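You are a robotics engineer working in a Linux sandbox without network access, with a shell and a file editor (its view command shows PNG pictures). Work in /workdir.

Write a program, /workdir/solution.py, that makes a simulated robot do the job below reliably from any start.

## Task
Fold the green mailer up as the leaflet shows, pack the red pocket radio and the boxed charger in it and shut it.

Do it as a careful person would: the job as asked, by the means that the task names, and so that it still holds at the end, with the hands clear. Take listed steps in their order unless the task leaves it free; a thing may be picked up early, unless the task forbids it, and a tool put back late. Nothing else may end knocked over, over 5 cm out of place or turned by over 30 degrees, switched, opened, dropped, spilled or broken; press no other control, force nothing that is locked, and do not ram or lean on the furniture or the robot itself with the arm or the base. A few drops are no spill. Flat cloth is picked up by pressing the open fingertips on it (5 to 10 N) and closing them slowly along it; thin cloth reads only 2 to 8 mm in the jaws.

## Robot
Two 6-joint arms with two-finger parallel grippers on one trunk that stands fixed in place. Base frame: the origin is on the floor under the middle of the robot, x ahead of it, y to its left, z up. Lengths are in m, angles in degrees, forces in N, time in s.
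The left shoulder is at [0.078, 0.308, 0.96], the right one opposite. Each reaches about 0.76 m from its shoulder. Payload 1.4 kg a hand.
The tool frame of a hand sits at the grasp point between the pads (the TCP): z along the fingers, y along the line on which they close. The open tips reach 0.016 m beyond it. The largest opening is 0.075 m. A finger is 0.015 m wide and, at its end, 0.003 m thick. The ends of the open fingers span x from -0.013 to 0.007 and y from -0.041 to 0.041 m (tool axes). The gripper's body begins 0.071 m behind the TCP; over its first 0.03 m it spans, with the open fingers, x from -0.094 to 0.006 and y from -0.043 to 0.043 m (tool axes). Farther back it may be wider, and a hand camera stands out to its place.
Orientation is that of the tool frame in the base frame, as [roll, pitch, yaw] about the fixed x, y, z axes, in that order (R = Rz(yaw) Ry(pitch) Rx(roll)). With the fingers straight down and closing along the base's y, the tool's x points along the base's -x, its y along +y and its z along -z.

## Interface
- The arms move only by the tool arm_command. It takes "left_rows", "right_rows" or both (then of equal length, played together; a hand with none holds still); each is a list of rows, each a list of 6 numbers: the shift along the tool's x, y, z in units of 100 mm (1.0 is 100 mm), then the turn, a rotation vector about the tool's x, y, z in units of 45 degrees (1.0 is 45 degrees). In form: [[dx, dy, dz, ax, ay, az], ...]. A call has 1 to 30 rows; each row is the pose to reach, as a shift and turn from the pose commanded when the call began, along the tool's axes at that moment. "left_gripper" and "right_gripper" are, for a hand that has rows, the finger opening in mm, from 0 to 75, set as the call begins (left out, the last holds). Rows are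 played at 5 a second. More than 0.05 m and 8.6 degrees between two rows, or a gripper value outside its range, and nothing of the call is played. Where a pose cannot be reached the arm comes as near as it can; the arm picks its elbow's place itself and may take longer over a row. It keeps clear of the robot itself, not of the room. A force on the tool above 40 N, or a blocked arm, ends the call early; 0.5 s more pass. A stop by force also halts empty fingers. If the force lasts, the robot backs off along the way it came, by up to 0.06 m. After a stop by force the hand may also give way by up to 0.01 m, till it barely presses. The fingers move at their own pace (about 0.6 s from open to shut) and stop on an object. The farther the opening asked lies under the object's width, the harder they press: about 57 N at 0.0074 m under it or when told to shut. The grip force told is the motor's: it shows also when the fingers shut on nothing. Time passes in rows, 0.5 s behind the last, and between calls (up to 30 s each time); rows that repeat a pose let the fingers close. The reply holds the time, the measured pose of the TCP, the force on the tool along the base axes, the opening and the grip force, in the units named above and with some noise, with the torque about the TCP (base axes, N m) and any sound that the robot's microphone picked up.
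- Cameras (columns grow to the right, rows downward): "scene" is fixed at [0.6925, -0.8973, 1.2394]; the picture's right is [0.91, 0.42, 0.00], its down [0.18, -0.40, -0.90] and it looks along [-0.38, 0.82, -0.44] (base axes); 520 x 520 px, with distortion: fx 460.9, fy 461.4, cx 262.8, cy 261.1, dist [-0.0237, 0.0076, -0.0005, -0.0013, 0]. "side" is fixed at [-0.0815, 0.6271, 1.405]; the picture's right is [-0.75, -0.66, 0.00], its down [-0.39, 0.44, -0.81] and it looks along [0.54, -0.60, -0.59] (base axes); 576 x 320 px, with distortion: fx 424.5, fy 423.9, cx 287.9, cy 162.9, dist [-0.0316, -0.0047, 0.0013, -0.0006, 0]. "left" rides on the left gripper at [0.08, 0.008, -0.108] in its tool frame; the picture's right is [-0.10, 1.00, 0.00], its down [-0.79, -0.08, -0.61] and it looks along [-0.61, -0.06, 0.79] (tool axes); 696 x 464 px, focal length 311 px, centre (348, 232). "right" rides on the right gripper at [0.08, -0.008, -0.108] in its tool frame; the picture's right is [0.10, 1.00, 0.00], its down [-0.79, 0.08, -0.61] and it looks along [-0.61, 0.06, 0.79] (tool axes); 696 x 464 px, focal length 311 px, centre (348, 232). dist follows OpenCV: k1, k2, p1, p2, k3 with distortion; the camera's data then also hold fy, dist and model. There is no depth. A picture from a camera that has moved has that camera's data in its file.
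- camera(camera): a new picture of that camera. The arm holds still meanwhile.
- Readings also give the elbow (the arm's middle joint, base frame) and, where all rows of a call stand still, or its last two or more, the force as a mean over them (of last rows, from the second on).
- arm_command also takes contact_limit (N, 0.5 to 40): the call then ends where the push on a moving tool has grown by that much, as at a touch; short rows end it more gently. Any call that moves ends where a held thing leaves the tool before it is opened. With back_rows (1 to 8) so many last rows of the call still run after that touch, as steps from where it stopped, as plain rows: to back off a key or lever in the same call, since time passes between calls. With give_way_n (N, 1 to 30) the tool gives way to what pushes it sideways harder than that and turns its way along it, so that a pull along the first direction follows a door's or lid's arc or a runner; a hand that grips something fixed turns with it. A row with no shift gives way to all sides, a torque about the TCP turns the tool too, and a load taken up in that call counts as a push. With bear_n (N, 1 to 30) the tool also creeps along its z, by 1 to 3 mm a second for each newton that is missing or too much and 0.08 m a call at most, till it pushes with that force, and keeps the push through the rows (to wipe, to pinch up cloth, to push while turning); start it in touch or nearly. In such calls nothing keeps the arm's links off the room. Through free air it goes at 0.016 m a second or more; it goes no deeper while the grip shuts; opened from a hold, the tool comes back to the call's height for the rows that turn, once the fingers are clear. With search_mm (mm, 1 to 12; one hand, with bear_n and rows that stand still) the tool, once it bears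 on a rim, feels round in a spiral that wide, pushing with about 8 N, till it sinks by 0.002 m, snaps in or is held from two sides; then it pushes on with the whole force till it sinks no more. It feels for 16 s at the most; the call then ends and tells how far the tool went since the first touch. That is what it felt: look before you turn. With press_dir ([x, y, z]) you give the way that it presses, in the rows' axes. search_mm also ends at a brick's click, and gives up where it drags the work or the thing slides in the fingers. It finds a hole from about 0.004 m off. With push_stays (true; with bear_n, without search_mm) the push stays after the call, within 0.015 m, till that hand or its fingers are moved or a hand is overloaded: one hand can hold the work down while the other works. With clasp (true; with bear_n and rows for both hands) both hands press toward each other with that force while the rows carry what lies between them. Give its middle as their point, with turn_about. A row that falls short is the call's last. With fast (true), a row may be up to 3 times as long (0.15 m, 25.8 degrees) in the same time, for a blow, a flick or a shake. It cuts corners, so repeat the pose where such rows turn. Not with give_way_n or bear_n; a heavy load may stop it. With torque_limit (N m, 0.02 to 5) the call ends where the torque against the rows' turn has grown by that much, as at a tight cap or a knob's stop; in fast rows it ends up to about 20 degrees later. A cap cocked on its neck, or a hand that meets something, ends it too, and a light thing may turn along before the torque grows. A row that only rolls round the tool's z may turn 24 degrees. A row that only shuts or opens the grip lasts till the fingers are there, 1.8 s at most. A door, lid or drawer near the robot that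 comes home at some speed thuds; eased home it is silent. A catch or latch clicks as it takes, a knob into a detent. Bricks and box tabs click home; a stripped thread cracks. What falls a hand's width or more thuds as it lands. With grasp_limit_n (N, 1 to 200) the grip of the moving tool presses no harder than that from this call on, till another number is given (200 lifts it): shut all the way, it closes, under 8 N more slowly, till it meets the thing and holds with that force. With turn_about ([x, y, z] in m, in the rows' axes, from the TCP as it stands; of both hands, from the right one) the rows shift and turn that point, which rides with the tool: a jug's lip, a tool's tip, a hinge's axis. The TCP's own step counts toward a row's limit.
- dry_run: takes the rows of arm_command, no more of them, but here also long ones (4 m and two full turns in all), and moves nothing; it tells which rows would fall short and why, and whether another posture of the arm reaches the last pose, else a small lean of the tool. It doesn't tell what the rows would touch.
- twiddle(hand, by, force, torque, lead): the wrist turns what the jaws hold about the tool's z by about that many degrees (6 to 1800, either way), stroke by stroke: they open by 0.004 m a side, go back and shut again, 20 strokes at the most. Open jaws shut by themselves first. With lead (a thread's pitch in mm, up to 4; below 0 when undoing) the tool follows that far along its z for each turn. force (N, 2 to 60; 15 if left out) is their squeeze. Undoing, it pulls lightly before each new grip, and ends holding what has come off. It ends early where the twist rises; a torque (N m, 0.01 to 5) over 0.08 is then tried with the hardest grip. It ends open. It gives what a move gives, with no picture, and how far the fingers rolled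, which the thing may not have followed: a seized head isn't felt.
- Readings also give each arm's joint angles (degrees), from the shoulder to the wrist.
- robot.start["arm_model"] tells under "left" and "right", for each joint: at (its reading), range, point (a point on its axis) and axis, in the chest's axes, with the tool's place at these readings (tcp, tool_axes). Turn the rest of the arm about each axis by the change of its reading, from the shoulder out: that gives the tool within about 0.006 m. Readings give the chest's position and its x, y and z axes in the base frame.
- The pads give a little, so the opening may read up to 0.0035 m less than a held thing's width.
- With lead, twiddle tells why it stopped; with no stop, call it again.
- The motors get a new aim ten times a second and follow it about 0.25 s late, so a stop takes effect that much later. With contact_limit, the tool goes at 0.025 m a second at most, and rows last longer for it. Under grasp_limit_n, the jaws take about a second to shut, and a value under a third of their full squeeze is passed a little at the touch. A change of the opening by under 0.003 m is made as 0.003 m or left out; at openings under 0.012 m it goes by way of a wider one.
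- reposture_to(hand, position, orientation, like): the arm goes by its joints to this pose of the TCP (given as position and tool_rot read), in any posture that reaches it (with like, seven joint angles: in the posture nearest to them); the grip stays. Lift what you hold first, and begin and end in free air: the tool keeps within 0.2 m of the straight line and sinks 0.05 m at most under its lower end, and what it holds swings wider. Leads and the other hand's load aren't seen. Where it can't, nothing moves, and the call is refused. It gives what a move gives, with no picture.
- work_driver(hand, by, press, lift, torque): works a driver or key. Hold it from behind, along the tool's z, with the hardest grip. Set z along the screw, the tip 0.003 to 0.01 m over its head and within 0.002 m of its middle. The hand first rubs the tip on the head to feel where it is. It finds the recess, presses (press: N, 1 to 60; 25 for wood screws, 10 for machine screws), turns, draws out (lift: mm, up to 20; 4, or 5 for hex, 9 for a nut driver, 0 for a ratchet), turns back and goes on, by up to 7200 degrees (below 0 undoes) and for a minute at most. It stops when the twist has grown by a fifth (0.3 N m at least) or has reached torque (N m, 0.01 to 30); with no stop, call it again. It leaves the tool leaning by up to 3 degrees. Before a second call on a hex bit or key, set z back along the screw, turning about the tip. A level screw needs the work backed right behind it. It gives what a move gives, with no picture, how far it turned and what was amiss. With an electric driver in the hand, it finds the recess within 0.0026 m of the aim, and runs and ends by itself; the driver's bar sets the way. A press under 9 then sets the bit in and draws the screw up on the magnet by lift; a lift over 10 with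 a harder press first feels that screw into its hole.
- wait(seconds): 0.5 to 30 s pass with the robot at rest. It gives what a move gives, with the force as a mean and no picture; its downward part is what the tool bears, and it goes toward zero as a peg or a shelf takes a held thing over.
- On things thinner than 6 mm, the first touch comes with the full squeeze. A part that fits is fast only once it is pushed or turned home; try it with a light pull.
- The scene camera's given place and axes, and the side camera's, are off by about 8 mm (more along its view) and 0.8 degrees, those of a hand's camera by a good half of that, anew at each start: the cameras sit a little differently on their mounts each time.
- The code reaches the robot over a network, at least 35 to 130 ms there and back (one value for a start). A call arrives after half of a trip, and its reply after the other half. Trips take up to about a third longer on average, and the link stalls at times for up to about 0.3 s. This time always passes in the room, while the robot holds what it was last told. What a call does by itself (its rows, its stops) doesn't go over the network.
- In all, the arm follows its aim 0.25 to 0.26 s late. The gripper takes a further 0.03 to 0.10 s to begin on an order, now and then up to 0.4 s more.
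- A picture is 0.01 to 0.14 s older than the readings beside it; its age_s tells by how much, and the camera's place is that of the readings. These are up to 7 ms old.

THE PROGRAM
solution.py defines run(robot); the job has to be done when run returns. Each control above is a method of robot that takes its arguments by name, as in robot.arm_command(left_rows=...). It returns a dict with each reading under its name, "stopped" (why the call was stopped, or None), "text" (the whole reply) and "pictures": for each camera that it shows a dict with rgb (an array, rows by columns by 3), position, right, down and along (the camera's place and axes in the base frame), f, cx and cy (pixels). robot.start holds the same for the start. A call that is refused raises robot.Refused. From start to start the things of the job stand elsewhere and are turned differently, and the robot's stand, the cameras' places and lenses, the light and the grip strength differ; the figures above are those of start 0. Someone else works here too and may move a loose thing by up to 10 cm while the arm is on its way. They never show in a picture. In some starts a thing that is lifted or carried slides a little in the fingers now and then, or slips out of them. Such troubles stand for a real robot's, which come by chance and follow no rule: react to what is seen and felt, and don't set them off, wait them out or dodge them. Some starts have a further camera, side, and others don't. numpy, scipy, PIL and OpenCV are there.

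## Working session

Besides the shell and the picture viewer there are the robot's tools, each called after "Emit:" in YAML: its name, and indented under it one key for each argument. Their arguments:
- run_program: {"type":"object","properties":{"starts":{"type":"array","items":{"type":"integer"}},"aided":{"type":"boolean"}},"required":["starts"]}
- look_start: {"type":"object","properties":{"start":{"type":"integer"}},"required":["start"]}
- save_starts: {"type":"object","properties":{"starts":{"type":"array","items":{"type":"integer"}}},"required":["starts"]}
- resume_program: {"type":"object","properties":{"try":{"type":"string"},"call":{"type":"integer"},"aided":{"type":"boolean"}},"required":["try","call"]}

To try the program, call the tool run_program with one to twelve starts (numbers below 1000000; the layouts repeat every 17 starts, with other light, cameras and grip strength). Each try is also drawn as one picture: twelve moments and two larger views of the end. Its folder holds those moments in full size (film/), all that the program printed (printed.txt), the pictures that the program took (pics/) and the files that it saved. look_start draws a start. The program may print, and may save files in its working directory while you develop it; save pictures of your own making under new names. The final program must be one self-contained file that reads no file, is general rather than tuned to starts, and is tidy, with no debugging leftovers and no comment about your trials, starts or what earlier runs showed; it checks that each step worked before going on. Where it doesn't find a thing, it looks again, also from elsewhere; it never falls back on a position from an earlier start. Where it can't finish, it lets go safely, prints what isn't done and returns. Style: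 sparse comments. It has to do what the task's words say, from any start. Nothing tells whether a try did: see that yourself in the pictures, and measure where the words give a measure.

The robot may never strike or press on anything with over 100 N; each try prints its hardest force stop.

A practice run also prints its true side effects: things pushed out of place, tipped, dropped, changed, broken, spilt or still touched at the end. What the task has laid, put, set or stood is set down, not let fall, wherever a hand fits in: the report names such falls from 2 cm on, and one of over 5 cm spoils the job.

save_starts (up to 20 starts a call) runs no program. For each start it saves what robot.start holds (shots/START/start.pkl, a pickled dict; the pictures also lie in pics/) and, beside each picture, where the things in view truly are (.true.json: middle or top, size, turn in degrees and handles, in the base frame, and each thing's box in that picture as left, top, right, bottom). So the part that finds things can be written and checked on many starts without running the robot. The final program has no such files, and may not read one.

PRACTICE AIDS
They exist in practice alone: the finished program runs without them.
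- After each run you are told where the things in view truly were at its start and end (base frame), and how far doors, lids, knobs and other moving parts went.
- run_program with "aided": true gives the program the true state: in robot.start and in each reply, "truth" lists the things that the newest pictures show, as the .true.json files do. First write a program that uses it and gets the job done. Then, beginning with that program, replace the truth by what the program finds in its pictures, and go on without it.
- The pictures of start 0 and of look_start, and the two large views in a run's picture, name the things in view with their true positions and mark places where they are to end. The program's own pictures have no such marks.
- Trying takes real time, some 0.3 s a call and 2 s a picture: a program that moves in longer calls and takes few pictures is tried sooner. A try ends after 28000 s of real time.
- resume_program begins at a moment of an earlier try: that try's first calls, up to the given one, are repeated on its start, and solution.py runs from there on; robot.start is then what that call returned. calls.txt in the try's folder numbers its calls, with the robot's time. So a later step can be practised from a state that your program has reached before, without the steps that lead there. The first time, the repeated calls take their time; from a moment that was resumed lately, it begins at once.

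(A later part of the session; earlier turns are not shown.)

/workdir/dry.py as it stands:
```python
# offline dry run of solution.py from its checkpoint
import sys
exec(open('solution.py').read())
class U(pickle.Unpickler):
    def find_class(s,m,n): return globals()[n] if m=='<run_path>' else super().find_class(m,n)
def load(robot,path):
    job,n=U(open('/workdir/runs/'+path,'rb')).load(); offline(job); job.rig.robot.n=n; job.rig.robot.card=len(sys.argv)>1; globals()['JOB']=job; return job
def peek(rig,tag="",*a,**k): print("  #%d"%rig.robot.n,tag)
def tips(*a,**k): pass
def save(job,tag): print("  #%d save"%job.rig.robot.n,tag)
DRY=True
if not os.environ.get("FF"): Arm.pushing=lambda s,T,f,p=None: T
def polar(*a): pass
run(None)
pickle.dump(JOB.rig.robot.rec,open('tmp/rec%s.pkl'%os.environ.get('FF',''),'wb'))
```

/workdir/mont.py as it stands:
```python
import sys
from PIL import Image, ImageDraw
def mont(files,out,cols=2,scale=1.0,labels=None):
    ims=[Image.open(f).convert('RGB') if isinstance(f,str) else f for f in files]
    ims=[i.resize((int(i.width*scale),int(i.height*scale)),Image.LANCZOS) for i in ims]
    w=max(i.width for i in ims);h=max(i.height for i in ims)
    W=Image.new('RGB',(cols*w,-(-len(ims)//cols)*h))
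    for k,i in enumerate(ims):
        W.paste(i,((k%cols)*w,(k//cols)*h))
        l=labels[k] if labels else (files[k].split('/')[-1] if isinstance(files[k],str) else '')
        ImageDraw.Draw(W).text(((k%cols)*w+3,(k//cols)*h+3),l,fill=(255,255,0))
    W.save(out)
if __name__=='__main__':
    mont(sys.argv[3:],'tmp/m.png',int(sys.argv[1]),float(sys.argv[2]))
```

```bash
cd /workdir && cat src/steps.py src/devx.py src/x6.py chk.sh build.sh
```

```text
def sideways(hand, tilt, lean):
    """Tool axes for a side wall: closing across it, tilted in toward the box and leaning away from the lid."""
    return sided(hand, 180, tilt, 270) @ turn((0, 1, 0), -lean)


class Folding(Job):
    def ear(self, hand, wall):
        s, name = -SIDE[hand], f'{hand} {wall} ear'
        if wall == 'back':
            way, holds = 1, [(155, 50, 248), (155, 50, 248), (140, 48, 230), (125, 45, 215)]
        else:
            way, holds = -1, [(165, 52, 258), (165, 52, 258), (165, 52, 258), (163, 51, 256)]

        def step(angle, force):
            *hold, y = [np.interp(angle, (0, 35, 90, 140), column) for column in (*zip(*holds), (60, 64, 70, 64))]
            point, normal = self.spot(name, {name: angle}, s * 127, way * y)
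            return sided(hand, *hold), point - 6 * normal, force * normal

        aside = pose(p=self.mailer.place[:3, :3] @ mm(s * 55, -15 * way, 45))
        first = self.leaning(hand, *step(-45, 0))
        self.rig.move({hand: [raised(aside @ first, 0.04), aside @ first, first]}, {hand: 0})
        self.sweep(hand, [step(*a) for a in ((0, 2), (20, 3), (40, 2.5), (65, 2), (90, 2), (115, 2), (140, 2))])
        self.rig.move({hand: self.leaning(hand, *step(160, 1.5))}, speed=0.008, rest=1)
        peek(self.rig, name, other(hand))
        self.mailer = self.mailer.changed({name: 85})
        back = [self.leaning(hand, *step(angle, 0)) for angle in (140, 115, 90, 60)]
        self.rig.move({hand: back + [aside @ back[-1]]}, speed=0.02)

    def press_up(self, hand, wall):
        """Stand a wall up again that has been leant back."""
        s = -SIDE[hand]
        arc = Arc(s * 82, 51.4, 90) if wall == 'back' else Arc(s * 65, -51.4, -90)
        R = sided(hand, 182, 60, 272) if wall == 'back' else sided(hand, 135, 34, 325)
        aside = pose(p=self.mailer.place[:3, :3] @ mm(s * 90, 0, 20))
        first = self.leaning(hand, *arc.push(R, 42, 42))
        self.rig.move({hand: [aside @ first, first]}, {hand: 0})
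        self.rig.move({hand: [self.leaning(hand, *arc.push(R, a, 38, f)) for a, f in ((70, 1), (92, 4))]}, speed=0.008, rest=2)
        peek(self.rig, wall + ' pressed', other(hand))
        self.rig.move({hand: [first, aside @ first]}, speed=0.02)

    def catch(self, hand, R, start, inward, force, tip=TIP):
        """Slide a fingertip along the table against an edge; gives where it stopped."""
        self.rig.move({hand: [self.at(R, *(start + 5 * UP), tip), self.leaning(hand, R, start, -1.5 * UP, tip)]}, speed=0.015, rest=1)
        floor = self.tip_at(hand, tip)[2]
        for push in (2.0, 3.2, 4.4, (4.4 + force) / 2, force):
            here = np.r_[self.tip_at(hand, tip)[:2], floor]
            self.rig.move({hand: self.leaning(hand, R, here + inward, push * inward - 2 * UP, tip)}, speed=0.005, rest=1)
        tips(self, 'catch', hand, tip)
        return self.tip_at(hand, tip)

    def swing_up(self, hand, arc, reach, holds, end):
        """Lift a flat flap by the grip of a fingertip on its edge, then push it over."""
        inward = -arc.out(0)
        self.rig.move({hand: self.at(holds(0), *(arc.point(0, reach + 14) + 40 * UP))}, {hand: 0})
        here = self.catch(hand, holds(0), arc.point(0, reach + 14) * (1, 1, 0), inward, 10)
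        radius = (arc.origin - here) @ inward
        lift = [self.leaning(hand, holds(a), here + radius * (inward + arc.out(a)) - sink * UP, force * inward + 1.5 * UP * min(1, a / 8))
                for a, sink, force in ((0, 0, 10), (8, 0, 10), (16, 0, 10), (24, 1, 9), (34, 4, 7.5), (45, 8, 6))]
        self.rig.move({hand: lift}, speed=0.004, rest=1)
        polar(self, hand, arc); peek(self.rig, 'lifted', hand)
        self.sweep(hand, [arc.push(holds(a), a, 44, 4) for a in np.linspace(60, end, int((end - 60) / 18) + 2)])
        polar(self, hand, arc); peek(self.rig, 'over', hand)
        self.rig.move({hand: [self.leaning(hand, *arc.push(holds(a), a, 48)) for a in np.linspace(end, end / 2 - 25, 5)[1:]]}, speed=0.02)

    def side(self, hand):
        s, outward = -SIDE[hand], 90 + 90 * SIDE[hand]
        holds = lambda a: sideways(hand, np.interp(a, (0, 60, 160), (14, 16, 40)), np.interp(a, (0, 90), (3, 10)))
        self.swing_up(hand, Arc(s * 154.5, -22, outward), 59.5, holds, 165)
        self.mailer = self.mailer.changed({f'{hand} top': 50, f'{hand} inner': 40})
        peek(self.rig, 'free', hand); save(self, hand + '1')
        holds = lambda a: sideways(hand, np.interp(a, (0, 40, 90), (15, 18, 45)), np.interp(a, (0, 90), (3, 12)))
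        self.swing_up(hand, Arc(s * 93.2, -15, outward), 63, holds, 93)
        self.mailer = self.mailer.changed({f'{hand} outer': 50})
        peek(self.rig, 'free', hand); save(self, hand + '2')
        self.roll(hand)

    def roll(self, hand):
        s = -SIDE[hand]

        def jaws(tilt, lean, opening, x, z, force=0.0):
            R = sideways(hand, tilt, lean)
            return self.leaning(hand, R, (s * x, -10, z), vec(-s * force, 0, 0), pad(opening, np.sign(s * R[0, 1])))

        self.rig.move({hand: jaws(52, 12, 60, 175, 30)}, {hand: 60})
        self.rig.move({hand: [jaws(52, 12, 60, 128, 32), jaws(52, 14, 60, 108, 37, 2), jaws(45, 18, 60, 94.5, 33, 3)]}, speed=0.008, rest=1)
        tips(self, 'in', hand); peek(self.rig, 'in', hand)
        for tilt, lean, opening, z in ((32, 22, 52, 29), (20, 26, 45, 26), (10, 28, 36, 23), (4, 28, 25, 21), (0, 28, 16, 20)):
            self.rig.move({hand: jaws(tilt, lean, opening, 94.5, z, 1)}, {hand: opening}, speed=0.006, spin=3, rest=2, grasp_limit_n=30)
            tips(self, 'roll', hand); peek(self.rig, str(opening), hand)
        self.rig.move({hand: jaws(0, 28, 9.5, 94.5, 20)}, {hand: 0}, rest=6, grasp_limit_n=30)
        tips(self, 'pinch', hand); peek(self.rig, 'pinch', hand)
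        self.mailer = self.mailer.changed({f'{hand} {part}': 90 for part in ('outer', 'top', 'inner', 'front ear', 'back ear')})
        T = self.at(sideways(hand, 0, 28), s * 90, -10, 20)
        self.rig.move({hand: T}, {hand: 36}, rest=3)
        self.rig.move({hand: T @ pose(p=mm(0, 0, -90))}, speed=0.02)
        peek(self.rig, 'free', hand)


# ---------------- development only
import os, pickle, time, sys, types
def pickles():
    if __name__ != '__main__':
        m = types.ModuleType(__name__); m.__dict__.update(globals()); sys.modules[__name__] = m
np.set_printoptions(suppress=True, precision=1, linewidth=200)
class Spy:
    def __init__(s, robot):
        pickles(); s.r = robot; s.start = robot.start; s.Refused = robot.Refused; s.n = 0; s.truth = {}; s.log = []; s.note(robot.start); s.fresh = []
    def note(s, r):
        s.fresh = r.get('truth') or []
        for t in s.fresh: s.truth[t['name'].replace('green mailer ', '')] = t
    def __getattr__(s, name):
        if name.startswith('__'): raise AttributeError(name)
        f = getattr(s.r, name)
        def call(**kw):
            r = f(**kw); s.n += 1
            if name == 'camera': s.note(r)
            if r.get('stopped'): print(f'  #{s.n} STOP', r['stopped'][:100])
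            for l in r['text'].split('\n'):
                if any(w in l for w in ('sound', 'hear', 'short', 'near', 'click')): print(f'  #{s.n}', l[:150])
            return r
        return call
def show(rig, tag=''):
    o = []
    for t in rig.robot.fresh:
        n = t['name']
        if n == 'green mailer': o.append(f"M{t['centre']} y{t['yaw']} t{t['tilt']}")
        elif 'moves' in t and abs(t['now']) > 0.6: o.append(''.join(w[0] for w in n.split()[2:]) + (n.split()[2][1] if len(n.split()) == 3 else '') + f"={t['now']:.0f}")
    print(f'  #{rig.robot.n}', tag, ' '.join(o))
def peek(rig, tag='', cam='scene'):
    v = rig.look(cam); show(rig, tag); t = [t for t in rig.robot.fresh if t['name'] == 'green mailer']; job = globals().get('JOB')
    if t and job and getattr(rig, 'watch', True) and np.hypot(*(t[0]['centre'][:2] - job.mailer.place[:2, 3])) > 0.007: print('MOVED'); raise SystemExit
    return v
def save(job, name):
    spy = job.rig.robot; job.rig.robot = None; rep = job.rig.reply; job.rig.reply = {k: v for k, v in rep.items() if k != 'pictures'}
    pickle.dump((job, spy.n), open(f'ck_{name}.pkl', 'wb')); job.rig.robot = spy
    print(f'CK {name} call {spy.n}')
def load(robot, path):
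    pickles()
    job, n = pickle.load(open('/workdir/runs/' + path, 'rb')); job.rig.robot = Spy(robot); job.rig.robot.n = n; globals()['JOB'] = job
    return job
BALLS = np.array([(0, 0, 8, 8), (-8, 0, -20, 19), (-18, 0, -45, 27), (-55, 0, -58, 27), (-20, 0, -86, 43), (-68, 0, -86, 43), (-44, 0, -130, 36), (-44, 0, -170, 38), (-44, 0, -210, 38), (45, 0, -110, 22), (88, 0, -117, 29)]) / 1000
def cloud(w):
    P = []
    for z in np.arange(-71, -4, 6.):
        x0 = np.interp(z, [-71, -60, -20, 0, 16], [-90, -80, -29, -13, -5]); t = np.interp(z, [-60, -20, 0, 16], [26, 10, 5.5, 3])
        for s in (1, -1):
            P += [(x, s * (w / 2 + y), z) for x in np.linspace(x0, 7, 5) for y in (0, t)]
    P += [(x, y, z) for x in np.linspace(-94, 6, 7) for y in np.linspace(-43, 43, 6) for z in (-71, -86, -101)]
    P += [(-44 + 32 * np.cos(a), 32 * np.sin(a), z) for a in np.arange(0, 6.2, .7) for z in np.arange(-110, -200, -15)]
    P += [(x, y, z) for x in (20, 40) for y in (-15, 15) for z in (-100, -125)]
    P += [(x, y, z) for x in (62, 85, 106) for y in (-24, 0, 24) for z in (-96, -118, -140)]
    return np.array(P) / 1000
def _cyl(c, a, r, t0, t1):
    a = vec(*a); u = unit(np.cross(a, (0.3, 0.5, 0.8))); v = np.cross(a, u)
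    return [vec(*c) + t * a + k * r * (np.cos(b) * u + np.sin(b) * v) for t in np.linspace(t0, t1, max(2, int((t1 - t0) / 14))) for b in np.arange(0, 6.2, .45) for k in ((1, .5) if t in (t0, t1) else (1,))]
L4 = np.array(_cyl((399, 0, 324), (0, 0, 1), 33, 30, 88) + _cyl((325, 0, 324), (0, 1, 0), 34, -38, 38) + _cyl((365, 0, 324), (0, 1, 0), 22, -38, 38)) / 1000
L3 = np.array(_cyl((325, 0, 324), unit((-245, 0, -60)), 32, 20, 250)) / 1000
def body(h, T, w):
    """points of the hand and wrist, for a commanded or true tool pose"""
    q = inverse(h, T); P = [apply(T, cloud(w))]
    if q is not None:
        F = np.eye(4); o = vec(0, 0.3 * SIDE[h], 0.96)
        for j, ((p, a), d) in enumerate(zip(joint_lines(h)[:4], q - HOME)):
            F = F @ about(p, a, d)
            if j == 2: P.append(apply(F, L3 + o))
        P.append(apply(F, L4 + o))
    return np.vstack(P)
def card_gap(m, pts):
    out = {}
    for n, T in m.frames().items():
        q = apply(inv(T), pts); near = np.abs(q[:, 2]) < 0.03; c = (CORNERS[n][:, :2] * 1000).astype(np.float32)
        d = [np.hypot(max(0, -cv2.pointPolygonTest(c, (float(p[0] * 1000), float(p[1] * 1000)), True)), p[2] * 1000) for p in q[near]]
        if d: out[n] = min(d) - 1.35
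    return out
LEAFLET = [0.528, 0.13]
def leaflet_gap(P, foot=None):
    x0, y0 = foot or LEAFLET; z = P[:, 2] - TABLE
    front = (x0 - P[:, 0]) * 0.808 + z * 0.589
    return 1000 * np.linalg.norm(np.maximum(np.c_[front, y0 - P[:, 1], z - 0.27], 0), axis=1).min()
class Fake:
    """offline stand-in that goes where it is told, and reports tight spots"""
    Refused = RuntimeError
    def __init__(s, job):
        s.job = job; s.start = job.rig.reply; s.T = {h: job.arms[h].sent for h in HANDS}; s.n = 0; s.fresh = []; s.truth = {}
    def reply(s):
        r = dict(s.start); r['stopped'] = None
        for h in HANDS:
            r[h + '_position'] = s.T[h][:3, 3]; r[h + '_tool_rot'] = Rot.from_matrix(s.T[h][:3, :3]).as_euler('xyz', degrees=True); r[h + '_grip_width'] = s.job.arms[h].opening / 1000
        return r
    def arm_command(s, **kw):
        s.n += 1; B = dict(s.T); worst = {}
        def low(k, v, lim):
            if v < lim: worst[k] = min(worst.get(k, 1e9), round(float(v)))
        for i in range(len(kw.get('left_rows') or kw['right_rows'])):
            true = {}
            for h in HANDS:
                a = s.job.arms[h]
                if h + '_rows' in kw:
                    r = np.array(kw[h + '_rows'][i]); T = B[h] @ pose(Rot.from_rotvec(np.radians(45 * r[3:])).as_matrix(), r[:3] / 10)
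                    d, g = gap(s.T[h], T); k = 3 if kw.get('fast') else 1
                    if d > 0.05 * k or g > 8.6 * k: print('ROW TOO LONG', s.n, h, d, g)
                    s.__dict__.setdefault('rec', []).append((s.n, h, T, a.opening, s.job.mailer.changed()))
                    s.T[h] = T; low(h[0] + 'joint', margin(h, T), 4)
                T = a.true(s.T[h]); tip = apply(T, TIP)[2] - TABLE
                if tip < 0: T = raised(T, -tip)
                true[h] = T; P = body(h, T, a.opening)
                if h + '_rows' in kw:
                    if tip > -0.004: low(h[0] + 'table', (P[P[:, 2] > -1][120:, 2].min() - TABLE) * 1000, 8)
                    Q = body(h, s.T[h], a.opening); m = (Q[:, 2] > .83) & (Q[:, 2] < .94)
                    if m.any(): low(h[0] + 'beam', (Q[m, 0].min() - .13) * 1000, 20)
                    low(h[0] + 'leaflet', leaflet_gap(P), 25)
                    if getattr(s, 'card', 0) and tip > -0.004:
                        for n, v in card_gap(s.job.mailer, P).items(): low(h[0] + ':' + n, v, 4)
            from scipy.spatial import cKDTree
            cl, cr = (body(h, s.T[h], s.job.arms[h].opening) for h in HANDS)
            dd, ii = cKDTree(cl).query(cr); j = dd.argmin()
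            if dd[j] * 1000 < min(20, worst.get('hands', 99)): worst['where'] = (i, (apply(inv(s.T['left']), cl[ii[j]]) * 1000).round().tolist(), (apply(inv(s.T['right']), cr[j]) * 1000).round().tolist())
            low('hands', dd[j] * 1000, 20)
        if worst: print(f'  #{s.n}', worst)
        return s.reply()
    def wait(s, **kw): s.n += 1; return s.reply()
def offline(job):
    job.rig.robot = Fake(job); job.rig.look = lambda c: None
    return job
def tips(job, tag='', hand=None, tip=None):
    for h in ([hand] if hand else HANDS):
        t = TIP if tip is None else tip; a = job.arms[h]; Mi = inv(job.mailer.place); r = job.rig.reply
        p = job.tip_at(h, t); w = 1000 * apply(Mi @ a.true(a.wanted), t)
        print(f'  #{job.rig.robot.n} {tag} {h[0]}', p, 'lag', w - p, 'F', Mi[:3, :3] @ np.array(r.get(h + '_mean force', r[h + '_force'])), 'w', round(r[h + '_grip_width'] * 1000))
def begin(robot, count=5):
    job = Job(Spy(robot))
    for h in HANDS: job.rig.settle(h)
    job.rig.move(PARKED)
    place, share = find_blank([View(robot.start['pictures'][c], c) for c in ('scene', 'left', 'right')])
    job.cal = Calibration(job.rig); job.mailer = Mailer(job.cal.survey(place, count))
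    print('blank', job.mailer.place[:2, 3] * 1000, round(yaw_of(job.mailer.place), 1), 'rms', np.sqrt(np.mean(job.cal.fit.fun[40:] ** 2)).round(2))
    return job
def cheat(job):
    t = job.rig.robot.truth['green mailer']; job.mailer = Mailer(on_table(*t['centre'][:2], t['yaw']))
def polar(job, hand, arc):
    p = job.tip_at(hand) - arc.origin; u = p @ arc.out(0)
    tips(job, f'r{np.hypot(u, p[2]):.0f} a{np.degrees(np.arctan2(p[2], u)):.0f}', hand)
LONG = {'front': 'front wall', 'back': 'back wall', 'tuck': 'tuck flap'}
def truth_name(c):
    return LONG.get(c) or c.replace('outer', 'outer wall').replace('inner', 'inner wall').replace('top', 'wall top').replace('wing', 'lid wing')
def seen(job, creases, n):
    tr = getattr(job.rig.robot, 'truth', {}); t = tr.get('green mailer')
    print(f'  #{job.rig.robot.n} SEEN', job.mailer.place[:2, 3] * 1000, round(yaw_of(job.mailer.place), 1), 'n', n, 'true', t and (t['centre'][:2], t['yaw']),
          *[f"{c}={job.mailer.folds[c]:.0f}({tr.get(truth_name(c), {}).get('now')})" for c in creases])
_play = Rig.play
def _strict(self, rows, grips, options):
    ok = _play(self, rows, grips, options)
    if not ok and 'contact_limit' not in options and not getattr(self, 'lenient', False):
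        peek(self, 'ABORT'); raise SystemExit
    return ok
Rig.play = _strict
def run(robot):
    job = load(robot, '032_start13/ck_B.pkl'); rig = job.rig; job.__class__ = Folding
    job.mailer = job.mailer.changed({'back': 74})
    for hand in ('left', 'right'):
        s = -SIDE[hand]
        rig.move(PARKED)
        job.pin(other(hand), sided(hand, 61, 25, 280), -40 * s, -9, 20, above=100)
        job.ear(hand, 'back'); job.ear(hand, 'front')
        if hand == 'left': job.unpin(other(hand), 0.1)
    job.press_up('right', 'front'); job.press_up('right', 'back')
    job.mailer = job.mailer.changed({'back': 83, 'front': 81}); peek(rig, 'up', 'right')
    save(job, 'ears')
    job.side('right')
#!/bin/bash
# chk.sh xN : build and dry-run with and without force feed-forward
cd /workdir; ./build.sh src/{kin,card,arm,see,calib,job,steps,devx,$1}.py
FF=1 python3 dry.py 2>&1 | grep -E '\{|Error|Trouble|LONG|File' | cut -c1-170 > tmp/a.txt &
python3 dry.py card 2>&1 | grep -E '\{|Error|LONG' | cut -c1-170 > tmp/b.txt; wait
cat tmp/a.txt; echo --; cat tmp/b.txt
#!/bin/bash
cd /workdir; cat "$@" > solution.py; python3 -m py_compile solution.py
```

```bash
cd /workdir && cat src/see.py src/calib.py dry.py lib.py; ls runs | tail -50
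```

```text
class View:
    """A picture with its camera."""

    def __init__(self, picture, camera):
        self.camera, self.pose, self.tool = camera, camera_pose(picture), None
        self.rgb = np.ascontiguousarray(picture['rgb'], np.uint8)
        self.focal = vec(picture['f'], picture.get('fy', picture['f']))
        self.centre = vec(picture['cx'], picture['cy']) - 0.5
        self.dist = picture.get('dist')
        r, g, b = cv2.split(cv2.GaussianBlur(self.rgb.astype(np.float32), (0, 0), 0.8))
        self.tint = g - r
        self.green = (g - np.maximum(r, b) > 0.2 * g + 3) & (g > 22)
        self.plain = (g - r < 0.1 * g) & (r > 75)

    def project(self, pts, camera=None):
        q = apply(inv(self.pose if camera is None else camera), pts)
        xy = q[..., :2] / np.maximum(q[..., 2:], 0.005)
        if self.dist is not None:
            k1, k2, p1, p2, k3 = self.dist
            x, y = xy[..., 0], xy[..., 1]
            r2 = np.minimum(x * x + y * y, 1.5)
            k = 1 + r2 * (k1 + r2 * (k2 + r2 * k3))
            xy = np.stack([x * k + 2 * p1 * x * y + p2 * (r2 + 2 * x * x),
                           y * k + p1 * (r2 + 2 * y * y) + 2 * p2 * x * y], -1)
        return np.clip(xy * self.focal + self.centre, -9000, 9000)

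    def sample(self, image, uv, outside=0.0):
        return map_coordinates(np.asarray(image, np.float32), [uv[..., 1], uv[..., 0]], order=1, cval=outside)

    def faces(self, mailer):
        """For each panel, the pose of the face that the camera sees."""
        out = {}
        for name, T in mailer.frames().items():
            facing = np.sign((self.pose[:3, 3] - T[:3, 3]) @ T[:3, 2])
            out[name] = T @ pose(p=mm(0, 0, facing * CARD / 2))
        return out

    def silhouette(self, mailer):
        mask = np.zeros(self.green.shape, np.uint8)
        for name, T in self.faces(mailer).items():
            pts = clipped(apply(T, CORNERS[name]), self.pose)
            if len(pts) > 2:
                cv2.fillPoly(mask, [np.round(self.project(pts) * 8).astype(np.int32)], 1, shift=3)
        return mask

    def edges(self, mailer, reach):
        """Matches of the mailer's outline with the picture's green edges, sought up to reach pixels away."""
        mask = cv2.morphologyEx(self.silhouette(mailer), cv2.MORPH_CLOSE, np.ones((7, 7), np.uint8))
        frames = mailer.frames()
        names, local, uv, tangent, outward = [], [], [], [], []
        for name, T in self.faces(mailer).items():
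            pts, normals = RIMS[name]
            ahead = apply(inv(self.pose) @ T, pts)[:, 2] > 0.03
            pts, normals = pts[ahead], normals[ahead]
            here = self.project(apply(T, pts))
            names += [name] * len(pts)
            local.append(apply(inv(frames[name]) @ T, pts))
            uv.append(here)
            tangent.append(self.project(apply(T, pts + 0.001 * np.cross(UP, normals))) - here)
            outward.append(self.project(apply(T, pts + 0.001 * normals)) - here)
        local, uv, tangent, outward = map(np.vstack, (local, uv, tangent, outward))
        normal = tangent[:, ::-1] * (1, -1) / (np.linalg.norm(tangent, axis=1)[:, None] + 1e-9)
        normal *= np.sign((normal * outward).sum(1))[:, None]
        rim = (self.sample(mask, uv + 2.5 * normal, 1) < 0.1) & (self.sample(mask, uv - 2.5 * normal) > 0.9)
        names, local, uv, normal = np.array(names)[rim], local[rim], uv[rim], normal[rim]
        steps = np.arange(-reach - 5, reach + 5.1, 0.5)
        line = uv[:, None] + normal[:, None] * steps[:, None]
        tint = self.sample(self.tint, line, np.nan)
        drop = np.nan_to_num(tint[:, 8:-12] - tint[:, 12:-8])
        drop *= self.sample(self.plain, line[:, 20:]) * self.sample(self.green, line[:, 4:-16]) > 0.5
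        best = np.clip((drop * (1 - 0.3 * (steps[10:-10] / reach) ** 2)).argmax(1), 1, drop.shape[1] - 2)
        a, b, c = (drop[np.arange(len(best)), best + k] for k in (-1, 0, 1))
        shift = steps[10:-10][best] + np.clip(0.25 * (a - c) / np.minimum(a - 2 * b + c, -1e-3), -0.5, 0.5)
        ok = (b > 9) & (np.abs(shift) < reach - 0.3)
        return Edges(self, names[ok], local[ok], (uv + normal * shift[:, None])[ok], normal[ok])


class Edges:
    def __init__(self, view, names, local, uv, normal):
        self.view, self.names, self.local, self.uv, self.normal = view, names, local, uv, normal
        self.groups = {name: names == name for name in set(names)}

    def points(self, frames):
        pts = np.zeros_like(self.local)
        for name, group in self.groups.items():
            pts[group] = apply(frames[name], self.local[group])
        return pts

    def misses(self, pts, camera=None):
        return ((self.view.project(pts, camera) - self.uv) * self.normal).sum(1)


def clipped(pts, camera):
    """The part of a polygon that lies before the camera."""
    depth = (pts - camera[:3, 3]) @ camera[:3, 2] - 0.02
    if depth.min() > 0:
        return pts
    out = []
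    for a, b, da, db in zip(pts, np.roll(pts, -1, 0), depth, np.roll(depth, -1)):
        if da > 0:
            out.append(a)
        if da * db < 0:
            out.append(a + (b - a) * da / (da - db))
    return np.array(out)


CELL = 0.005
GRID = np.stack(np.meshgrid(np.arange(-0.1, 1.05, CELL), np.arange(-0.8, 0.8, CELL), [TABLE], indexing='ij'), -1)[:, :, 0]


def from_above(view, image, height=0.0):
    pts = GRID + height * UP
    ahead = (pts - view.pose[:3, 3]) @ view.pose[:3, 2] > 0.6 * np.linalg.norm(pts - view.pose[:3, 3], axis=-1)
    return view.sample(image, view.project(pts)) * ahead


def find_blank(views):
    """Rough place of the flat blank, and the share of it that was seen."""
    evidence = np.mean([from_above(v, v.green.astype(np.float32) - v.plain) for v in views], 0).astype(np.float32)
    best, half = (-np.inf,), 56
    for yaw in range(0, 360, 4):
        shape = np.zeros((2 * half + 1, 2 * half + 1), np.float32)
        for pts in Mailer(pose(turn(UP, yaw))).corners():
            cv2.fillPoly(shape, [np.round((pts[:, 1::-1] / CELL + half) * 8).astype(np.int32)], 1.0, shift=3)
        padded = cv2.copyMakeBorder(evidence, half, half, half, half, cv2.BORDER_CONSTANT)
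        score = cv2.matchTemplate(padded, cv2.GaussianBlur(shape, (0, 0), 1.5), cv2.TM_CCORR) / shape.sum()
        i, j = np.unravel_index(score.argmax(), score.shape)
        best = max(best, (score[i, j], *GRID[i, j, :2], yaw))
    return on_table(*best[1:]), best[0]


def register(view, mailer, reaches=(40, 25, 15, 8, 5, 3, 3)):
    """Move the view's camera till the mailer fits the picture; gives the weights of that pose, or None."""
    start = view.pose
    for reach in reaches:
        edges = view.edges(mailer, reach)
        if len(edges.uv) < 60:
            break
        pts = edges.points(mailer.frames())
        fit = least_squares(lambda x: np.r_[edges.misses(pts, view.pose @ nudge(x[:6])) + x[6], reach * x[6] / 2],
                            np.zeros(7), loss='cauchy', f_scale=max(0.7, reach / 6), x_scale=[1, 1, 1, 4, 4, 4, 1], ftol=1e-4)
        view.pose = view.pose @ nudge(fit.x[:6])
    else:
        if np.sum(np.abs(fit.fun) < 1) > 100 and np.median(np.abs(fit.fun)) < 0.7:
            spread = 2.5 * np.linalg.inv(fit.jac.T @ fit.jac)[:6, :6] + np.diag(vec(0.08, 0.08, 0.08, 0.3, 0.3, 0.3) ** 2)
            return np.linalg.cholesky(np.linalg.inv(spread)).T
    view.pose = start
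    return None


FINGER_CORNERS = np.array([mm(6.8, 39, 14.5), mm(6.8, -39, 14.5)])


def finger_corners(views, mount):
    """Pixels of the two open fingertips: they alone are dark in every picture."""
    bright = cv2.GaussianBlur(np.max([v.rgb[..., 1] for v in views], 0).astype(np.float32), (0, 0), 0.6)
    found = []
    for u, v in np.round(views[0].project(FINGER_CORNERS, mount)).astype(int):
        patch = cv2.resize(bright[v - 35:v + 55, u - 45:u + 45], None, fx=4, fy=4, interpolation=cv2.INTER_CUBIC)
        finger, behind = np.percentile(patch[-60:], 12), np.percentile(patch[:140], 25)
        _, labels = cv2.connectedComponents((patch < (finger + behind) / 2).astype(np.uint8))
        bottom = labels[-1][labels[-1] > 0]
        if not len(bottom):
            return None
        rows, cols = np.nonzero(labels == np.bincount(bottom).argmax())
        top, middle = rows.min(), cols[rows < rows.min() + 7].mean()
        if top < 20:
            return None
        found.append([u - 45 + (middle + 0.5) / 4 - 0.5, v - 35 + top / 4 - 0.5])
    return np.array(found)


def refine(mailer, views, creases=(), reaches=(24, 12, 6, 3, 3)):
    """Fit the mailer's place and the named creases to the pictures' edges."""
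    def tried(x):
        return mailer.changed({name: mailer.folds[name] + d for name, d in zip(creases, x[3:])},
                              mailer.place @ nudge((0, 0, x[0], x[1], x[2], 0)))

    def misses(x):
        frames = tried(x).frames()
        return np.concatenate([e.misses(e.points(frames)) for e in found] + [x * 0.02 * reach])

    for reach in reaches:
        found = [view.edges(mailer, reach) for view in views]
        fit = least_squares(misses, np.zeros(3 + len(creases)), loss='cauchy', f_scale=max(1.0, reach / 5), ftol=1e-3)
        mailer = tried(fit.x)
    return mailer, int(np.sum(np.abs(fit.fun) < 1.5))


HAND_HULL = np.array([(x, s * y, z) for s in (1, -1) for x, y, z in (
    (0, 41, 16), (-80, 60, -60), (6, 60, -60), (-94, 60, -100), (6, 60, -100), (105, 30, -95), (105, 30, -140),
    (-80, 35, -200), (-10, 35, -200))]) / 1000
PARKED = {hand: pose(slanted(0, 10, 180), (0.27, 0.43 * SIDE[hand], 0.93)) for hand in HANDS}


def viewing(target, R, distance):
    """Tool pose whose camera has the target just beyond the fingertips."""
    return pose(R, target - R @ (distance * unit((-0.48, 0, 0.87)) + mm(80, 0, -108)))


def aloft(T):
    """Whether the hand is well above the near part of the table and clear of the robot's beam."""
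    x, _, z = apply(T, HAND_HULL).T
    return z.min() > TABLE + 0.08 and np.all((x > 0.16) | (z > 0.98)) and np.all(x < 0.4 + 0.5 * (z - TABLE))


def varied_views(arm, target, count, known):
    """Safe poses that show the target, with joint angles as unlike each other and the known ones as can be."""
    rng, s, pool = np.random.default_rng(len(known)), SIDE[arm.hand], []
    for _ in range(1500):
        R = slanted(s * rng.uniform(-170, 60), rng.uniform(0, 55), 180 + s * rng.uniform(-140, 50))
        T = viewing(target + rng.uniform(-0.05, 0.05, 3) * (1, 1, 0), R, rng.uniform(0.24, 0.42))
        if (R @ unit((-0.48, 0, 0.87)))[2] < -0.68 and s * apply(T, HAND_HULL)[:, 1].min() > -0.3 and aloft(T) \
                and margin(arm.hand, T) > 6:
            pool.append((inverse(arm.hand, T), T))
    chosen, known, last = [], list(known) or [inverse(arm.hand, PARKED[arm.hand])], PARKED[arm.hand]
    while pool and len(chosen) < count:
        spread = [min(np.linalg.norm((q - k) * (1.5, 1.5, 1.5, 1, 1, 0.6)) for k in known) for q, _ in pool]
        q, T = pool.pop(int(np.argmax(spread)))
        way = [blend(A, T, t) for A in (last, PARKED[arm.hand]) for t in np.linspace(0.1, 0.9, 7)]
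        if all(aloft(W) and margin(arm.hand, W) > 2 for W in way):
            chosen.append(T)
            known.append(q)
            last = T
    return chosen


class Calibration:
    """Finds the arms' and hand cameras' errors from pictures of the flat blank."""
    DOUBT = vec(1.2, 1, 1, 3, 3, 3, 0.3, 0.6, 0.05, 8, 4, 2.5, 0.5, 0.5, 0.5, 4, 4, 4, 0.1, 0.1)

    def __init__(self, rig):
        self.rig, self.places, self.sights, self.corners = rig, [], [], {}
        self.errors = np.zeros((2, len(self.DOUBT)))
        self.views = []

    def survey(self, place, count):
        """Take pictures of the blank where it lies now; gives its exact place."""
        self.places.append(place)
        self.views = []
        for hand, arm in self.rig.arms.items():
            known = [s[1] for s in self.sights if s[0] == hand]
            good = 0
            for T in varied_views(arm, apply(place, mm(0, 50, 0)), 2 * count, known):
                self.rig.move({hand: T}, {hand: 75}, speed=0.042, spin=7.5, rest=2)
                good += self.add(self.rig.look(hand))
                if good == count:
                    break
            self.rig.move({hand: PARKED[hand]}, speed=0.042, spin=7.5)
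            if good + len(known) < 3:
                raise Trouble(f'the {hand} camera did not get a clear view of the blank')
            if hand not in self.corners:
                own = [v for v in self.views if v.camera == hand]
                self.corners[hand] = (own[0], finger_corners(own, arm.stated_mount))
        self.solve()
        for view in self.views:
            self.rig.locate(view)
        return self.places[-1]

    def add(self, view):
        self.views.append(view)
        place = self.places[-1]
        weights = register(view, Mailer(place))
        if weights is None:
            place = find_blank([view])[0]
            weights = register(view, Mailer(place))
        if weights is None:
            return False
        q = inverse(view.camera, view.tool)
        self.sights.append((view.camera, q, weight_torques(view.camera, q), len(self.places) - 1,
                            inv(view.pose) @ place, weights))
        return True

    def solve(self):
        def unpack(x):
            errors = x[:self.errors.size].reshape(2, -1)
            moved = [P @ nudge((0, 0, d[0], d[1], d[2], 0)) for P, d in zip(self.places, x[errors.size:].reshape(-1, 3))]
            for arm, e in zip(self.rig.arms.values(), errors):
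                shoulder = pose(p=joint_lines(arm.hand)[0][0])
                arm.offsets, arm.base = e[:6], shoulder @ nudge(e[6:12]) @ inv(shoulder)
                arm.mount = arm.stated_mount @ nudge(e[12:18])
                arm.flex = FLEX + vec(0, 0, 0, e[18], e[19], 0)
            return errors, moved

        def misses(x):
            errors, places = unpack(x)
            out = [(errors / self.DOUBT).ravel()]
            for hand, q, torques, epoch, seen, weights in self.sights:
                arm = self.rig.arms[hand]
                D = seen @ inv(places[epoch]) @ arm.base @ forward(hand, q + arm.offsets + arm.flex * torques)[0] @ arm.mount
                out.append(weights @ np.r_[np.degrees(cv2.Rodrigues(D[:3, :3])[0].ravel()), 1000 * D[:3, 3]])
            for hand, (view, uv) in self.corners.items():
                if uv is not None:
                    out.append((view.project(FINGER_CORNERS, self.rig.arms[hand].mount) - uv).ravel() / 0.4)
            return np.concatenate(out)

        x = np.r_[self.errors.ravel(), np.zeros(3 * len(self.places))]
        x = least_squares(misses, x, max_nfev=6).x
        self.fit = least_squares(misses, x, loss='soft_l1', f_scale=2.0, max_nfev=8)
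        self.errors, self.places = unpack(self.fit.x)
# offline dry run of solution.py from its checkpoint
import sys
exec(open('solution.py').read())
class U(pickle.Unpickler):
    def find_class(s,m,n): return globals()[n] if m=='<run_path>' else super().find_class(m,n)
def load(robot,path):
    job,n=U(open('/workdir/runs/'+path,'rb')).load(); offline(job); job.rig.robot.n=n; job.rig.robot.card=len(sys.argv)>1; globals()['JOB']=job; return job
def peek(rig,tag="",*a,**k): print("  #%d"%rig.robot.n,tag)
def tips(*a,**k): pass
def save(job,tag): print("  #%d save"%job.rig.robot.n,tag)
DRY=True
if not os.environ.get("FF"): Arm.pushing=lambda s,T,f,p=None: T
def polar(*a): pass
run(None)
pickle.dump(JOB.rig.robot.rec,open('tmp/rec%s.pkl'%os.environ.get('FF',''),'wb'))
import glob,json,pickle,sys,time,os
from PIL import Image
from mont import mont
for f in ('kin','card','arm','see','calib','job','steps','devx'): exec(open(f'/workdir/src/{f}.py').read())
np.set_printoptions(suppress=True,precision=2,linewidth=200)
def readpic(f):
    p=json.load(open(f[:-4]+'.json')); p['rgb']=np.array(Image.open(f).convert('RGB')); return p
def draw(v,mailer=None,edges=None):
    im=v.rgb.copy()
    if mailer is not None:
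        for n,T in v.faces(mailer).items():
            pts=clipped(apply(T,CORNERS[n]),v.pose)
            if len(pts)>2: cv2.polylines(im,[np.round(v.project(pts)*8).astype(np.int32)],True,(255,0,255),1,cv2.LINE_AA,3)
    if edges is not None:
        for u in edges.uv: cv2.circle(im,(int(u[0]+.5),int(u[1]+.5)),1,(255,255,0),-1)
    return Image.fromarray(im)
class U(pickle.Unpickler):
    def find_class(s,m,n): return globals()[n] if m=='<run_path>' else super().find_class(m,n)
def unp(f): return U(open(f,'rb')).load()
002_start0
003_start3
004_start2
004_start3
005_start3
006_start3
007_start3
008_start3
009_start3
010_start3
011_start3
012_start3
013_start3
013_start6
014_start13
015_start13
016_start13
017_start13
018_start13
019_start13
020_start13
021_start13
022_start13
023_start13
024_start13
025_start13
026_start13
027_start13
028_start13
029_start13
030_start13
031_start13
032_start13
033_start13
034_start13
035_start13
036_start13
037_start13
```

```bash
cd /workdir && cat src/x2.py src/x3.py; cat runs/037_start13/printed.txt | cut -c1-200; ls runs/037_start13 runs/037_start13/pics
```

```text
def run(robot):
    job = load(robot, '019_start13/ck_A.pkl'); rig = job.rig
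    front, back = Arc(20, -51.4, -90), Arc(0, 51.4, 90)
    F = lambda *a: job.behind('left', front, 0, *a)
    B = lambda *a: job.behind('right', back, 0, *a)
    def go(hand, arc, p, speed=0.008, cam=None):
        rig.move({hand: [job.behind(hand, arc, 0, *a) for a in p]}, speed=speed, rest=1); polar(job, hand, arc); peek(rig, str(p[-1]), cam or hand)
    rig.move({'left': job.at(slanted(90, 5, 0), 20, -100, 80)}, {'left': 60})
    job.pin('right', slanted(-90, 45, 0), 20, 75, 20)
    job.raise_edge('left', Arc(20, 51.4, -90), 0, 160.8, 42, 10, 2.5)
    peek(rig, 'off', 'left')
    rig.move({'left': [job.at(slanted(90, 30, 0), 20, -135, 70), F(6, 85, 58)]}, {'left': 0})
    rig.move({'left': [F(4, 70, 58), F(4, 46, 58)]}, speed=0.015)
    job.unpin('right', 0.06)
    job.pin('right', slanted(-90, 30, 0), 20, 5, 20, above=70); peek(rig, 'pinned', 'left')
    go('left', front, [(15, 48, 58, 5), (30, 48, 58, 6), (45, 48, 58, 5)])
    rig.move({'left': [F(20, 48, 58), F(15, 80, 58), job.at(slanted(90, 56, 0), 0, -110, 60)]}); peek(rig, 'off', 'left')
    job.unpin('right', 0.10)
    job.pin('left', slanted(90, 55, 0), 0, -25, 18, above=30); peek(rig, 'pinned', 'right')
    save(job, 'V')
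    rig.move({'right': [job.at(slanted(-90, 30, 0), 0, 250, 130), B(8, 245, 58)]})
    rig.move({'right': [B(4, 225, 58), B(4, 185, 58)]}); peek(rig, 'under', 'right')
    go('right', back, [(15, 180, 65, 1), (30, 150, 72, 1.5), (45, 100, 70, 2.5)], 0.012)
    go('right', back, [(60, 60, 62, 4), (75, 46, 55, 5), (90, 46, 45, 5)], cam='scene')
    go('right', back, [(110, 46, 30, 5), (135, 46, 20, 5)], cam='scene')
    T = job.arms['left'].true()
    rig.move({'left': [T, raised(T, 0.005), job.at(slanted(90, 55, 0), 0, -110, 32), job.at(slanted(90, 50, 0), 0, -200, 50)]}); peek(rig, 'unpinned')
    for p in ((148, 45, 10, 10), (155, 45, 5, 15), (158, 45, 5, 20)):
        go('right', back, [p], cam='scene')
    rig.move({'right': [B(145, 46, 10, 5), B(120, 46, 25, 2), B(90, 46, 45, 0), B(60, 60, 50, 0), B(50, 150, 35)]}, speed=0.02, rest=1)
    peek(rig, 'released', 'left'); save(job, 'back')
def ear(job, hand, wall):
    rig = job.rig; s = -SIDE[hand]; name = f'{hand} {wall} ear'
    if wall == 'back':
        plan = [(-12, 180, 55, 270, 0), (10, 180, 55, 270, 2), (35, 175, 55, 265, 2), (60, 160, 52, 250, 1.5), (90, 140, 48, 230, 1.5), (120, 128, 45, 218, 1.5), (145, 125, 45, 215, 1.5), (165, 125, 45, 215, 1.5)]
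    else:
        plan = [(-12, 160, 32, 340, 0), (10, 160, 32, 340, 2), (35, 165, 32, 345, 2), (60, 170, 32, 350, 1.5), (90, 172, 34, 352, 1.5), (120, 174, 36, 354, 1.5), (145, 176, 38, 356, 1.5), (165, 176, 38, 356, 1.5)]
    y = 73 if wall == 'back' else -73
    P = lambda a, toward, tilt, cam, f, r=37: job.against(hand, sided(hand, toward, tilt, cam), name, {name: a}, s * (90 + r), y, f)
    first = P(-35, *plan[0][1:])
    side = pose(p=job.mailer.place[:3, :3] @ mm(s * 50, 0, 50))
    rig.move({hand: [raised(side @ first, 0.04), side @ first, first]}, {hand: 0})
    for part in (plan[:3], plan[3:5], plan[5:]):
        rig.move({hand: [P(*a) for a in part]}, speed=0.008, rest=1)
        job.mailer = job.mailer.changed({name: part[-1][0] - 20})
    peek(rig, f'{name} {part[-1][0]}', other(hand))
    back = [P(a, t, ti, c, 0) for a, t, ti, c, f in plan[:2:-1]]
    job.mailer = job.mailer.changed({name: 85})
    rig.move({hand: back + [side @ back[-1]]}, speed=0.02); peek(rig, 'off', other(hand))
def run(robot):
    job = load(robot, '026_start13/ck_back.pkl'); rig = job.rig
    job.mailer = job.mailer.changed({'back': 80, 'front': 18, 'left back ear': -8, 'right back ear': -8})
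    front = Arc(22, -51.4, -90)
    F = lambda *a: job.behind('left', front, 0, *a)
    over = slanted(180, 22, 0)
    rig.move({'right': [job.at(over, 0, 150, 235), job.at(over, -20, -15, 235)], 'left': [job.at(slanted(90, 30, 0), 0, -160, 120), job.at(slanted(110, 25, 0), 0, -160, 130)]})
    job.observe(('back', 'front'))
    job.pin('right', slanted(240, 10, 0), -22, 10, 20, above=150)
    rig.move({'left': [job.at(slanted(90, 45, 0), 22, -135, 50), F(6, 80, 58)]}, {'left': 0})
    rig.move({'left': [F(6, 46, 58)]}, speed=0.015)
    R = slanted(90, 57, 0)
    lead = job.sweep('left', [front.push(R, a, 48, f) for a, f in ((20, 3), (35, 5), (50, 6), (65, 6), (80, 6), (95, 6), (110, 6), (122, 6), (134, 6))])
    polar(job, 'left', front); print(lead); peek(rig, 'swept', 'left')
    lead = job.sweep('left', [front.push(R, a, 48, f) for a, f in ((143, 10), (148, 15), (150, 16))])
    polar(job, 'left', front); print(lead); peek(rig, 'pressed', 'left')
    rig.move({'left': [F(135, 46, 52, 3), F(100, 46, 55, 1), F(60, 55, 50), F(55, 120, 40)]}, speed=0.02)
    job.unpin('right', 0.10); job.mailer = job.mailer.changed({'front': 80, 'left front ear': -8, 'right front ear': -8})
    rig.move({'right': job.at(slanted(180, 15, 0), 40, -40, 110), 'left': job.at(slanted(110, 25, 0), 0, -190, 130)})
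    job.observe(('back', 'front'))
    save(job, 'walls')
    point, normal = job.spot('front', {}, 50, -51.4 - 28)
    R = turn((1, 0, 0), 90 - job.mailer.folds['front']) @ slanted(180, 18, 0)
    rig.move({'right': job.at(R, *(point - 70 * R[:, 2])), 'left': PARKED['left']}, {'right': 30})
    rig.move({'right': job.at(R, *point)}, speed=0.02)
    rig.move({}, {'right': 0}, grasp_limit_n=20, rest=4)
    grip = inv(job.mailer.place) @ job.arms['right'].true(); goal = on_table(0.38, -0.03, -90)
    rig.move({'right': [blend(job.mailer.place, goal, t) @ grip for t in np.linspace(0, 1, 7)[1:]]}, spin=5, rest=2)
    job.mailer = job.mailer.changed(place=job.arms['right'].true() @ inv(grip)); job.mailer.place = on_table(*job.mailer.place[:2, 3], yaw_of(job.mailer.place))
    rig.move({}, {'right': 30}, rest=3)
    rig.move({'right': [job.at(R, *(point - 70 * R[:, 2])), job.survey_pose('right', (90, -20, 20))], 'left': [PARKED['left'], job.survey_pose('left', (-90, -20, 20))]}, {'left': 75, 'right': 75})
    job.observe(); save(job, 'B')
    for hand in ('right', 'left'):
        s = -SIDE[hand]
        job.pin(other(hand), sided(hand, 75, 30, 260), -55 * s, 0, 18, above=100)
        ear(job, hand, 'back'); ear(job, hand, 'front')
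        job.unpin(other(hand), 0.1)
        rig.move(PARKED)
    rig.move({h: job.survey_pose(h, (-SIDE[h] * 90, -20, 20)) for h in HANDS}, {'left': 75, 'right': 75})
    job.observe(); save(job, 'ears')
  #168 left back ear M[0.38, -0.032, 0.741] y-90.0 t0 lbe=159 fw=81 bw=71 rfe=-10 rbe=-8 lfe=-10
  #179 left front ear M[0.38, -0.032, 0.741] y-90.0 t0 lfe=166 fw=75 rfe=-10 lbe=81 bw=71 rbe=-8
  #194 right back ear M[0.381, -0.033, 0.741] y-90.0 t0 rbe=156 lfe=86 fw=75 bw=71 lbe=81 rfe=-10
  #205 right front ear M[0.381, -0.032, 0.741] y-90.0 t0 rfe=166 lfe=86 fw=73 lbe=81 rbe=80 bw=71
  #209 front pressed M[0.382, -0.032, 0.741] y-90.0 t0 rfe=86 lfe=86 fw=93 lbe=81 bw=71 rbe=80
  #213 back pressed M[0.381, -0.033, 0.741] y-91.0 t0 rbe=80 lfe=86 fw=81 lbe=81 bw=90 rfe=86
  #215 up M[0.381, -0.033, 0.741] y-91.0 t0 lfe=86 fw=81 lbe=81 bw=83 rbe=80 li=-1
CK ears call 215
  #222 catch r [216.  -27.2   1.1] lag [-35.9  -4.4   5.3] F [8.5 0.6 2.1] w 0
  #223 r61 a39 r [201.6 -27.5  40. ] lag [-26.2   1.4   4.5] F [ 6.3 -0.3  2.2] w 0
  #224 lifted M[0.381, -0.033, 0.741] y-91.0 t0 riw=20 lfe=86 fw=81 lbe=81 rwt=21 bw=83 rfe=86 li=-1 rbe=80
  #231 r38 a160 r [118.6 -19.7  14.4] lag [ 0.2 -8.1 -4.6] F [0.9 1.4 3. ] w 0
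  #232 over M[0.381, -0.033, 0.741] y-91.0 t0 riw=154 rwt=15 rfe=86 lfe=86 fw=81 rbe=80 lbe=81 bw=83
  #234 free M[0.381, -0.033, 0.741] y-91.0 t0 riw=80 lfe=86 fw=81 rwt=8 lbe=81 bw=83 rfe=86 rbe=80 li=-1
CK right1 call 234
  #241 catch r [160.4 -21.2   2.2] lag [-36.3   0.9   6.7] F [ 8.6 -2.3  1.8] w 0
  #242 r65 a49 r [135.9 -18.7  50.4] lag [-18.4   0.6   2.5] F [4.6 1.3 3.1] w 0
  #243 lifted M[0.381, -0.033, 0.741] y-91.0 t0 rwt=9 riw=85 lfe=86 row=49 fw=81 rfe=86 lbe=81 rbe=80 bw=83
  #246 r66 a99 r [ 83.4 -12.3  66.3] lag [ 16.2  -8.  -35.9] F [ 0.4  0.1 10.1] w 0
  #247 over M[0.381, -0.033, 0.741] y-91.0 t0 rwt=10 row=99 riw=81 rfe=125 lfe=86 fw=71 rbe=124 lbe=81 bw=70
  #249 free M[0.381, -0.033, 0.741] y-91.0 t0 rwt=8 row=52 lfe=86 riw=81 rfe=86 fw=70 lbe=81 rbe=80 bw=70
CK right2 call 249
  #251 in r [ 72.4 -11.9  55.9] lag [-7.4 -0.1  3.7] F [2.9 1.1 0.2] w 60
  #252 in M[0.381, -0.033, 0.741] y-91.0 t0 rwt=8 riw=81 row=91 rfe=91 lfe=86 rbe=91 fw=70 lbe=81 bw=70
  #253 roll r [ 72.  -10.7  45.2] lag [-3.2  0.8 -0.3] F [ 1.5  0.3 -0.6] w 52
  #254 52 M[0.381, -0.033, 0.741] y-91.0 t0 rwt=9 riw=95 row=91 rfe=91 lfe=86 rbe=91 fw=70 lbe=81 bw=70
  #255 roll r [72.7 -9.4 37.5] lag [-4.   0.2 -1.6] F [0.8 1.  0.2] w 44
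  #256 45 M[0.381, -0.033, 0.741] y-91.0 t0 riw=112 rwt=10 row=90 rfe=90 lfe=86 rbe=90 fw=70 lbe=81 bw=70
  #257 roll r [76.5 -8.6 30.3] lag [-5.  -0.1 -2. ] F [ 2.5 -2.2  2.3] w 35
  #258 36 M[0.381, -0.033, 0.741] y-91.0 t0 riw=127 row=90 rwt=12 rfe=90 lfe=86 rbe=90 fw=70 lbe=81 bw=70
  #259 roll r [79.9 -8.4 28.4] lag [-3.4 -0.  -4.6] F [ 3.  -3.   4.7] w 27
  #260 25 M[0.381, -0.033, 0.741] y-91.0 t0 riw=122 row=90 rwt=28 rfe=90 lfe=86 rbe=90 fw=70 lbe=81 bw=70
  #261 roll r [80.7 -8.3 28. ] lag [ 0.1 -0.  -6.2] F [ 2.1 -1.5  5.1] w 25
  #262 16 M[0.381, -0.033, 0.741] y-91.0 t0 riw=121 row=90 rwt=32 rfe=90 lfe=86 rbe=90 fw=70 lbe=81 bw=70
  #263 pinch r [82.5 -7.1 28.1] lag [ 7.2 -2.9 -8.2] F [-0.6 -0.6  3.6] w 24
  #264 pinch M[0.381, -0.033, 0.741] y-91.0 t0 riw=121 row=90 rfe=90 rwt=33 lfe=86 rbe=90 fw=71 lbe=81 bw=69
  #267 free M[0.381, -0.033, 0.741] y-91.0 t0 lfe=86 fw=71 riw=81 lbe=81 rfe=85 bw=69 rwt=15 row=52 rbe=80 li=-1
runs/037_start13:
calls.txt
ck_ears.pkl
ck_right1.pkl
ck_right2.pkl
film
film.png
pics
printed.txt
solution.py

runs/037_start13/pics:
195_right.json
195_right.png
209_right.json
209_right.png
221_right.json
221_right.png
238_left.json
238_left.png
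250_left.json
250_left.png
254_left.json
254_left.png
259_left.json
259_left.png
261_right.json
261_right.png
270_right.json
270_right.png
279_right.json
279_right.png
281_right.json
281_right.png
290_right.json
290_right.png
295_right.json
295_right.png
297_right.json
297_right.png
300_right.json
300_right.png
302_right.json
302_right.png
304_right.json
304_right.png
306_right.json
306_right.png
308_right.json
308_right.png
310_right.json
310_right.png
313_right.json
313_right.png
316_right.json
316_right.png
```

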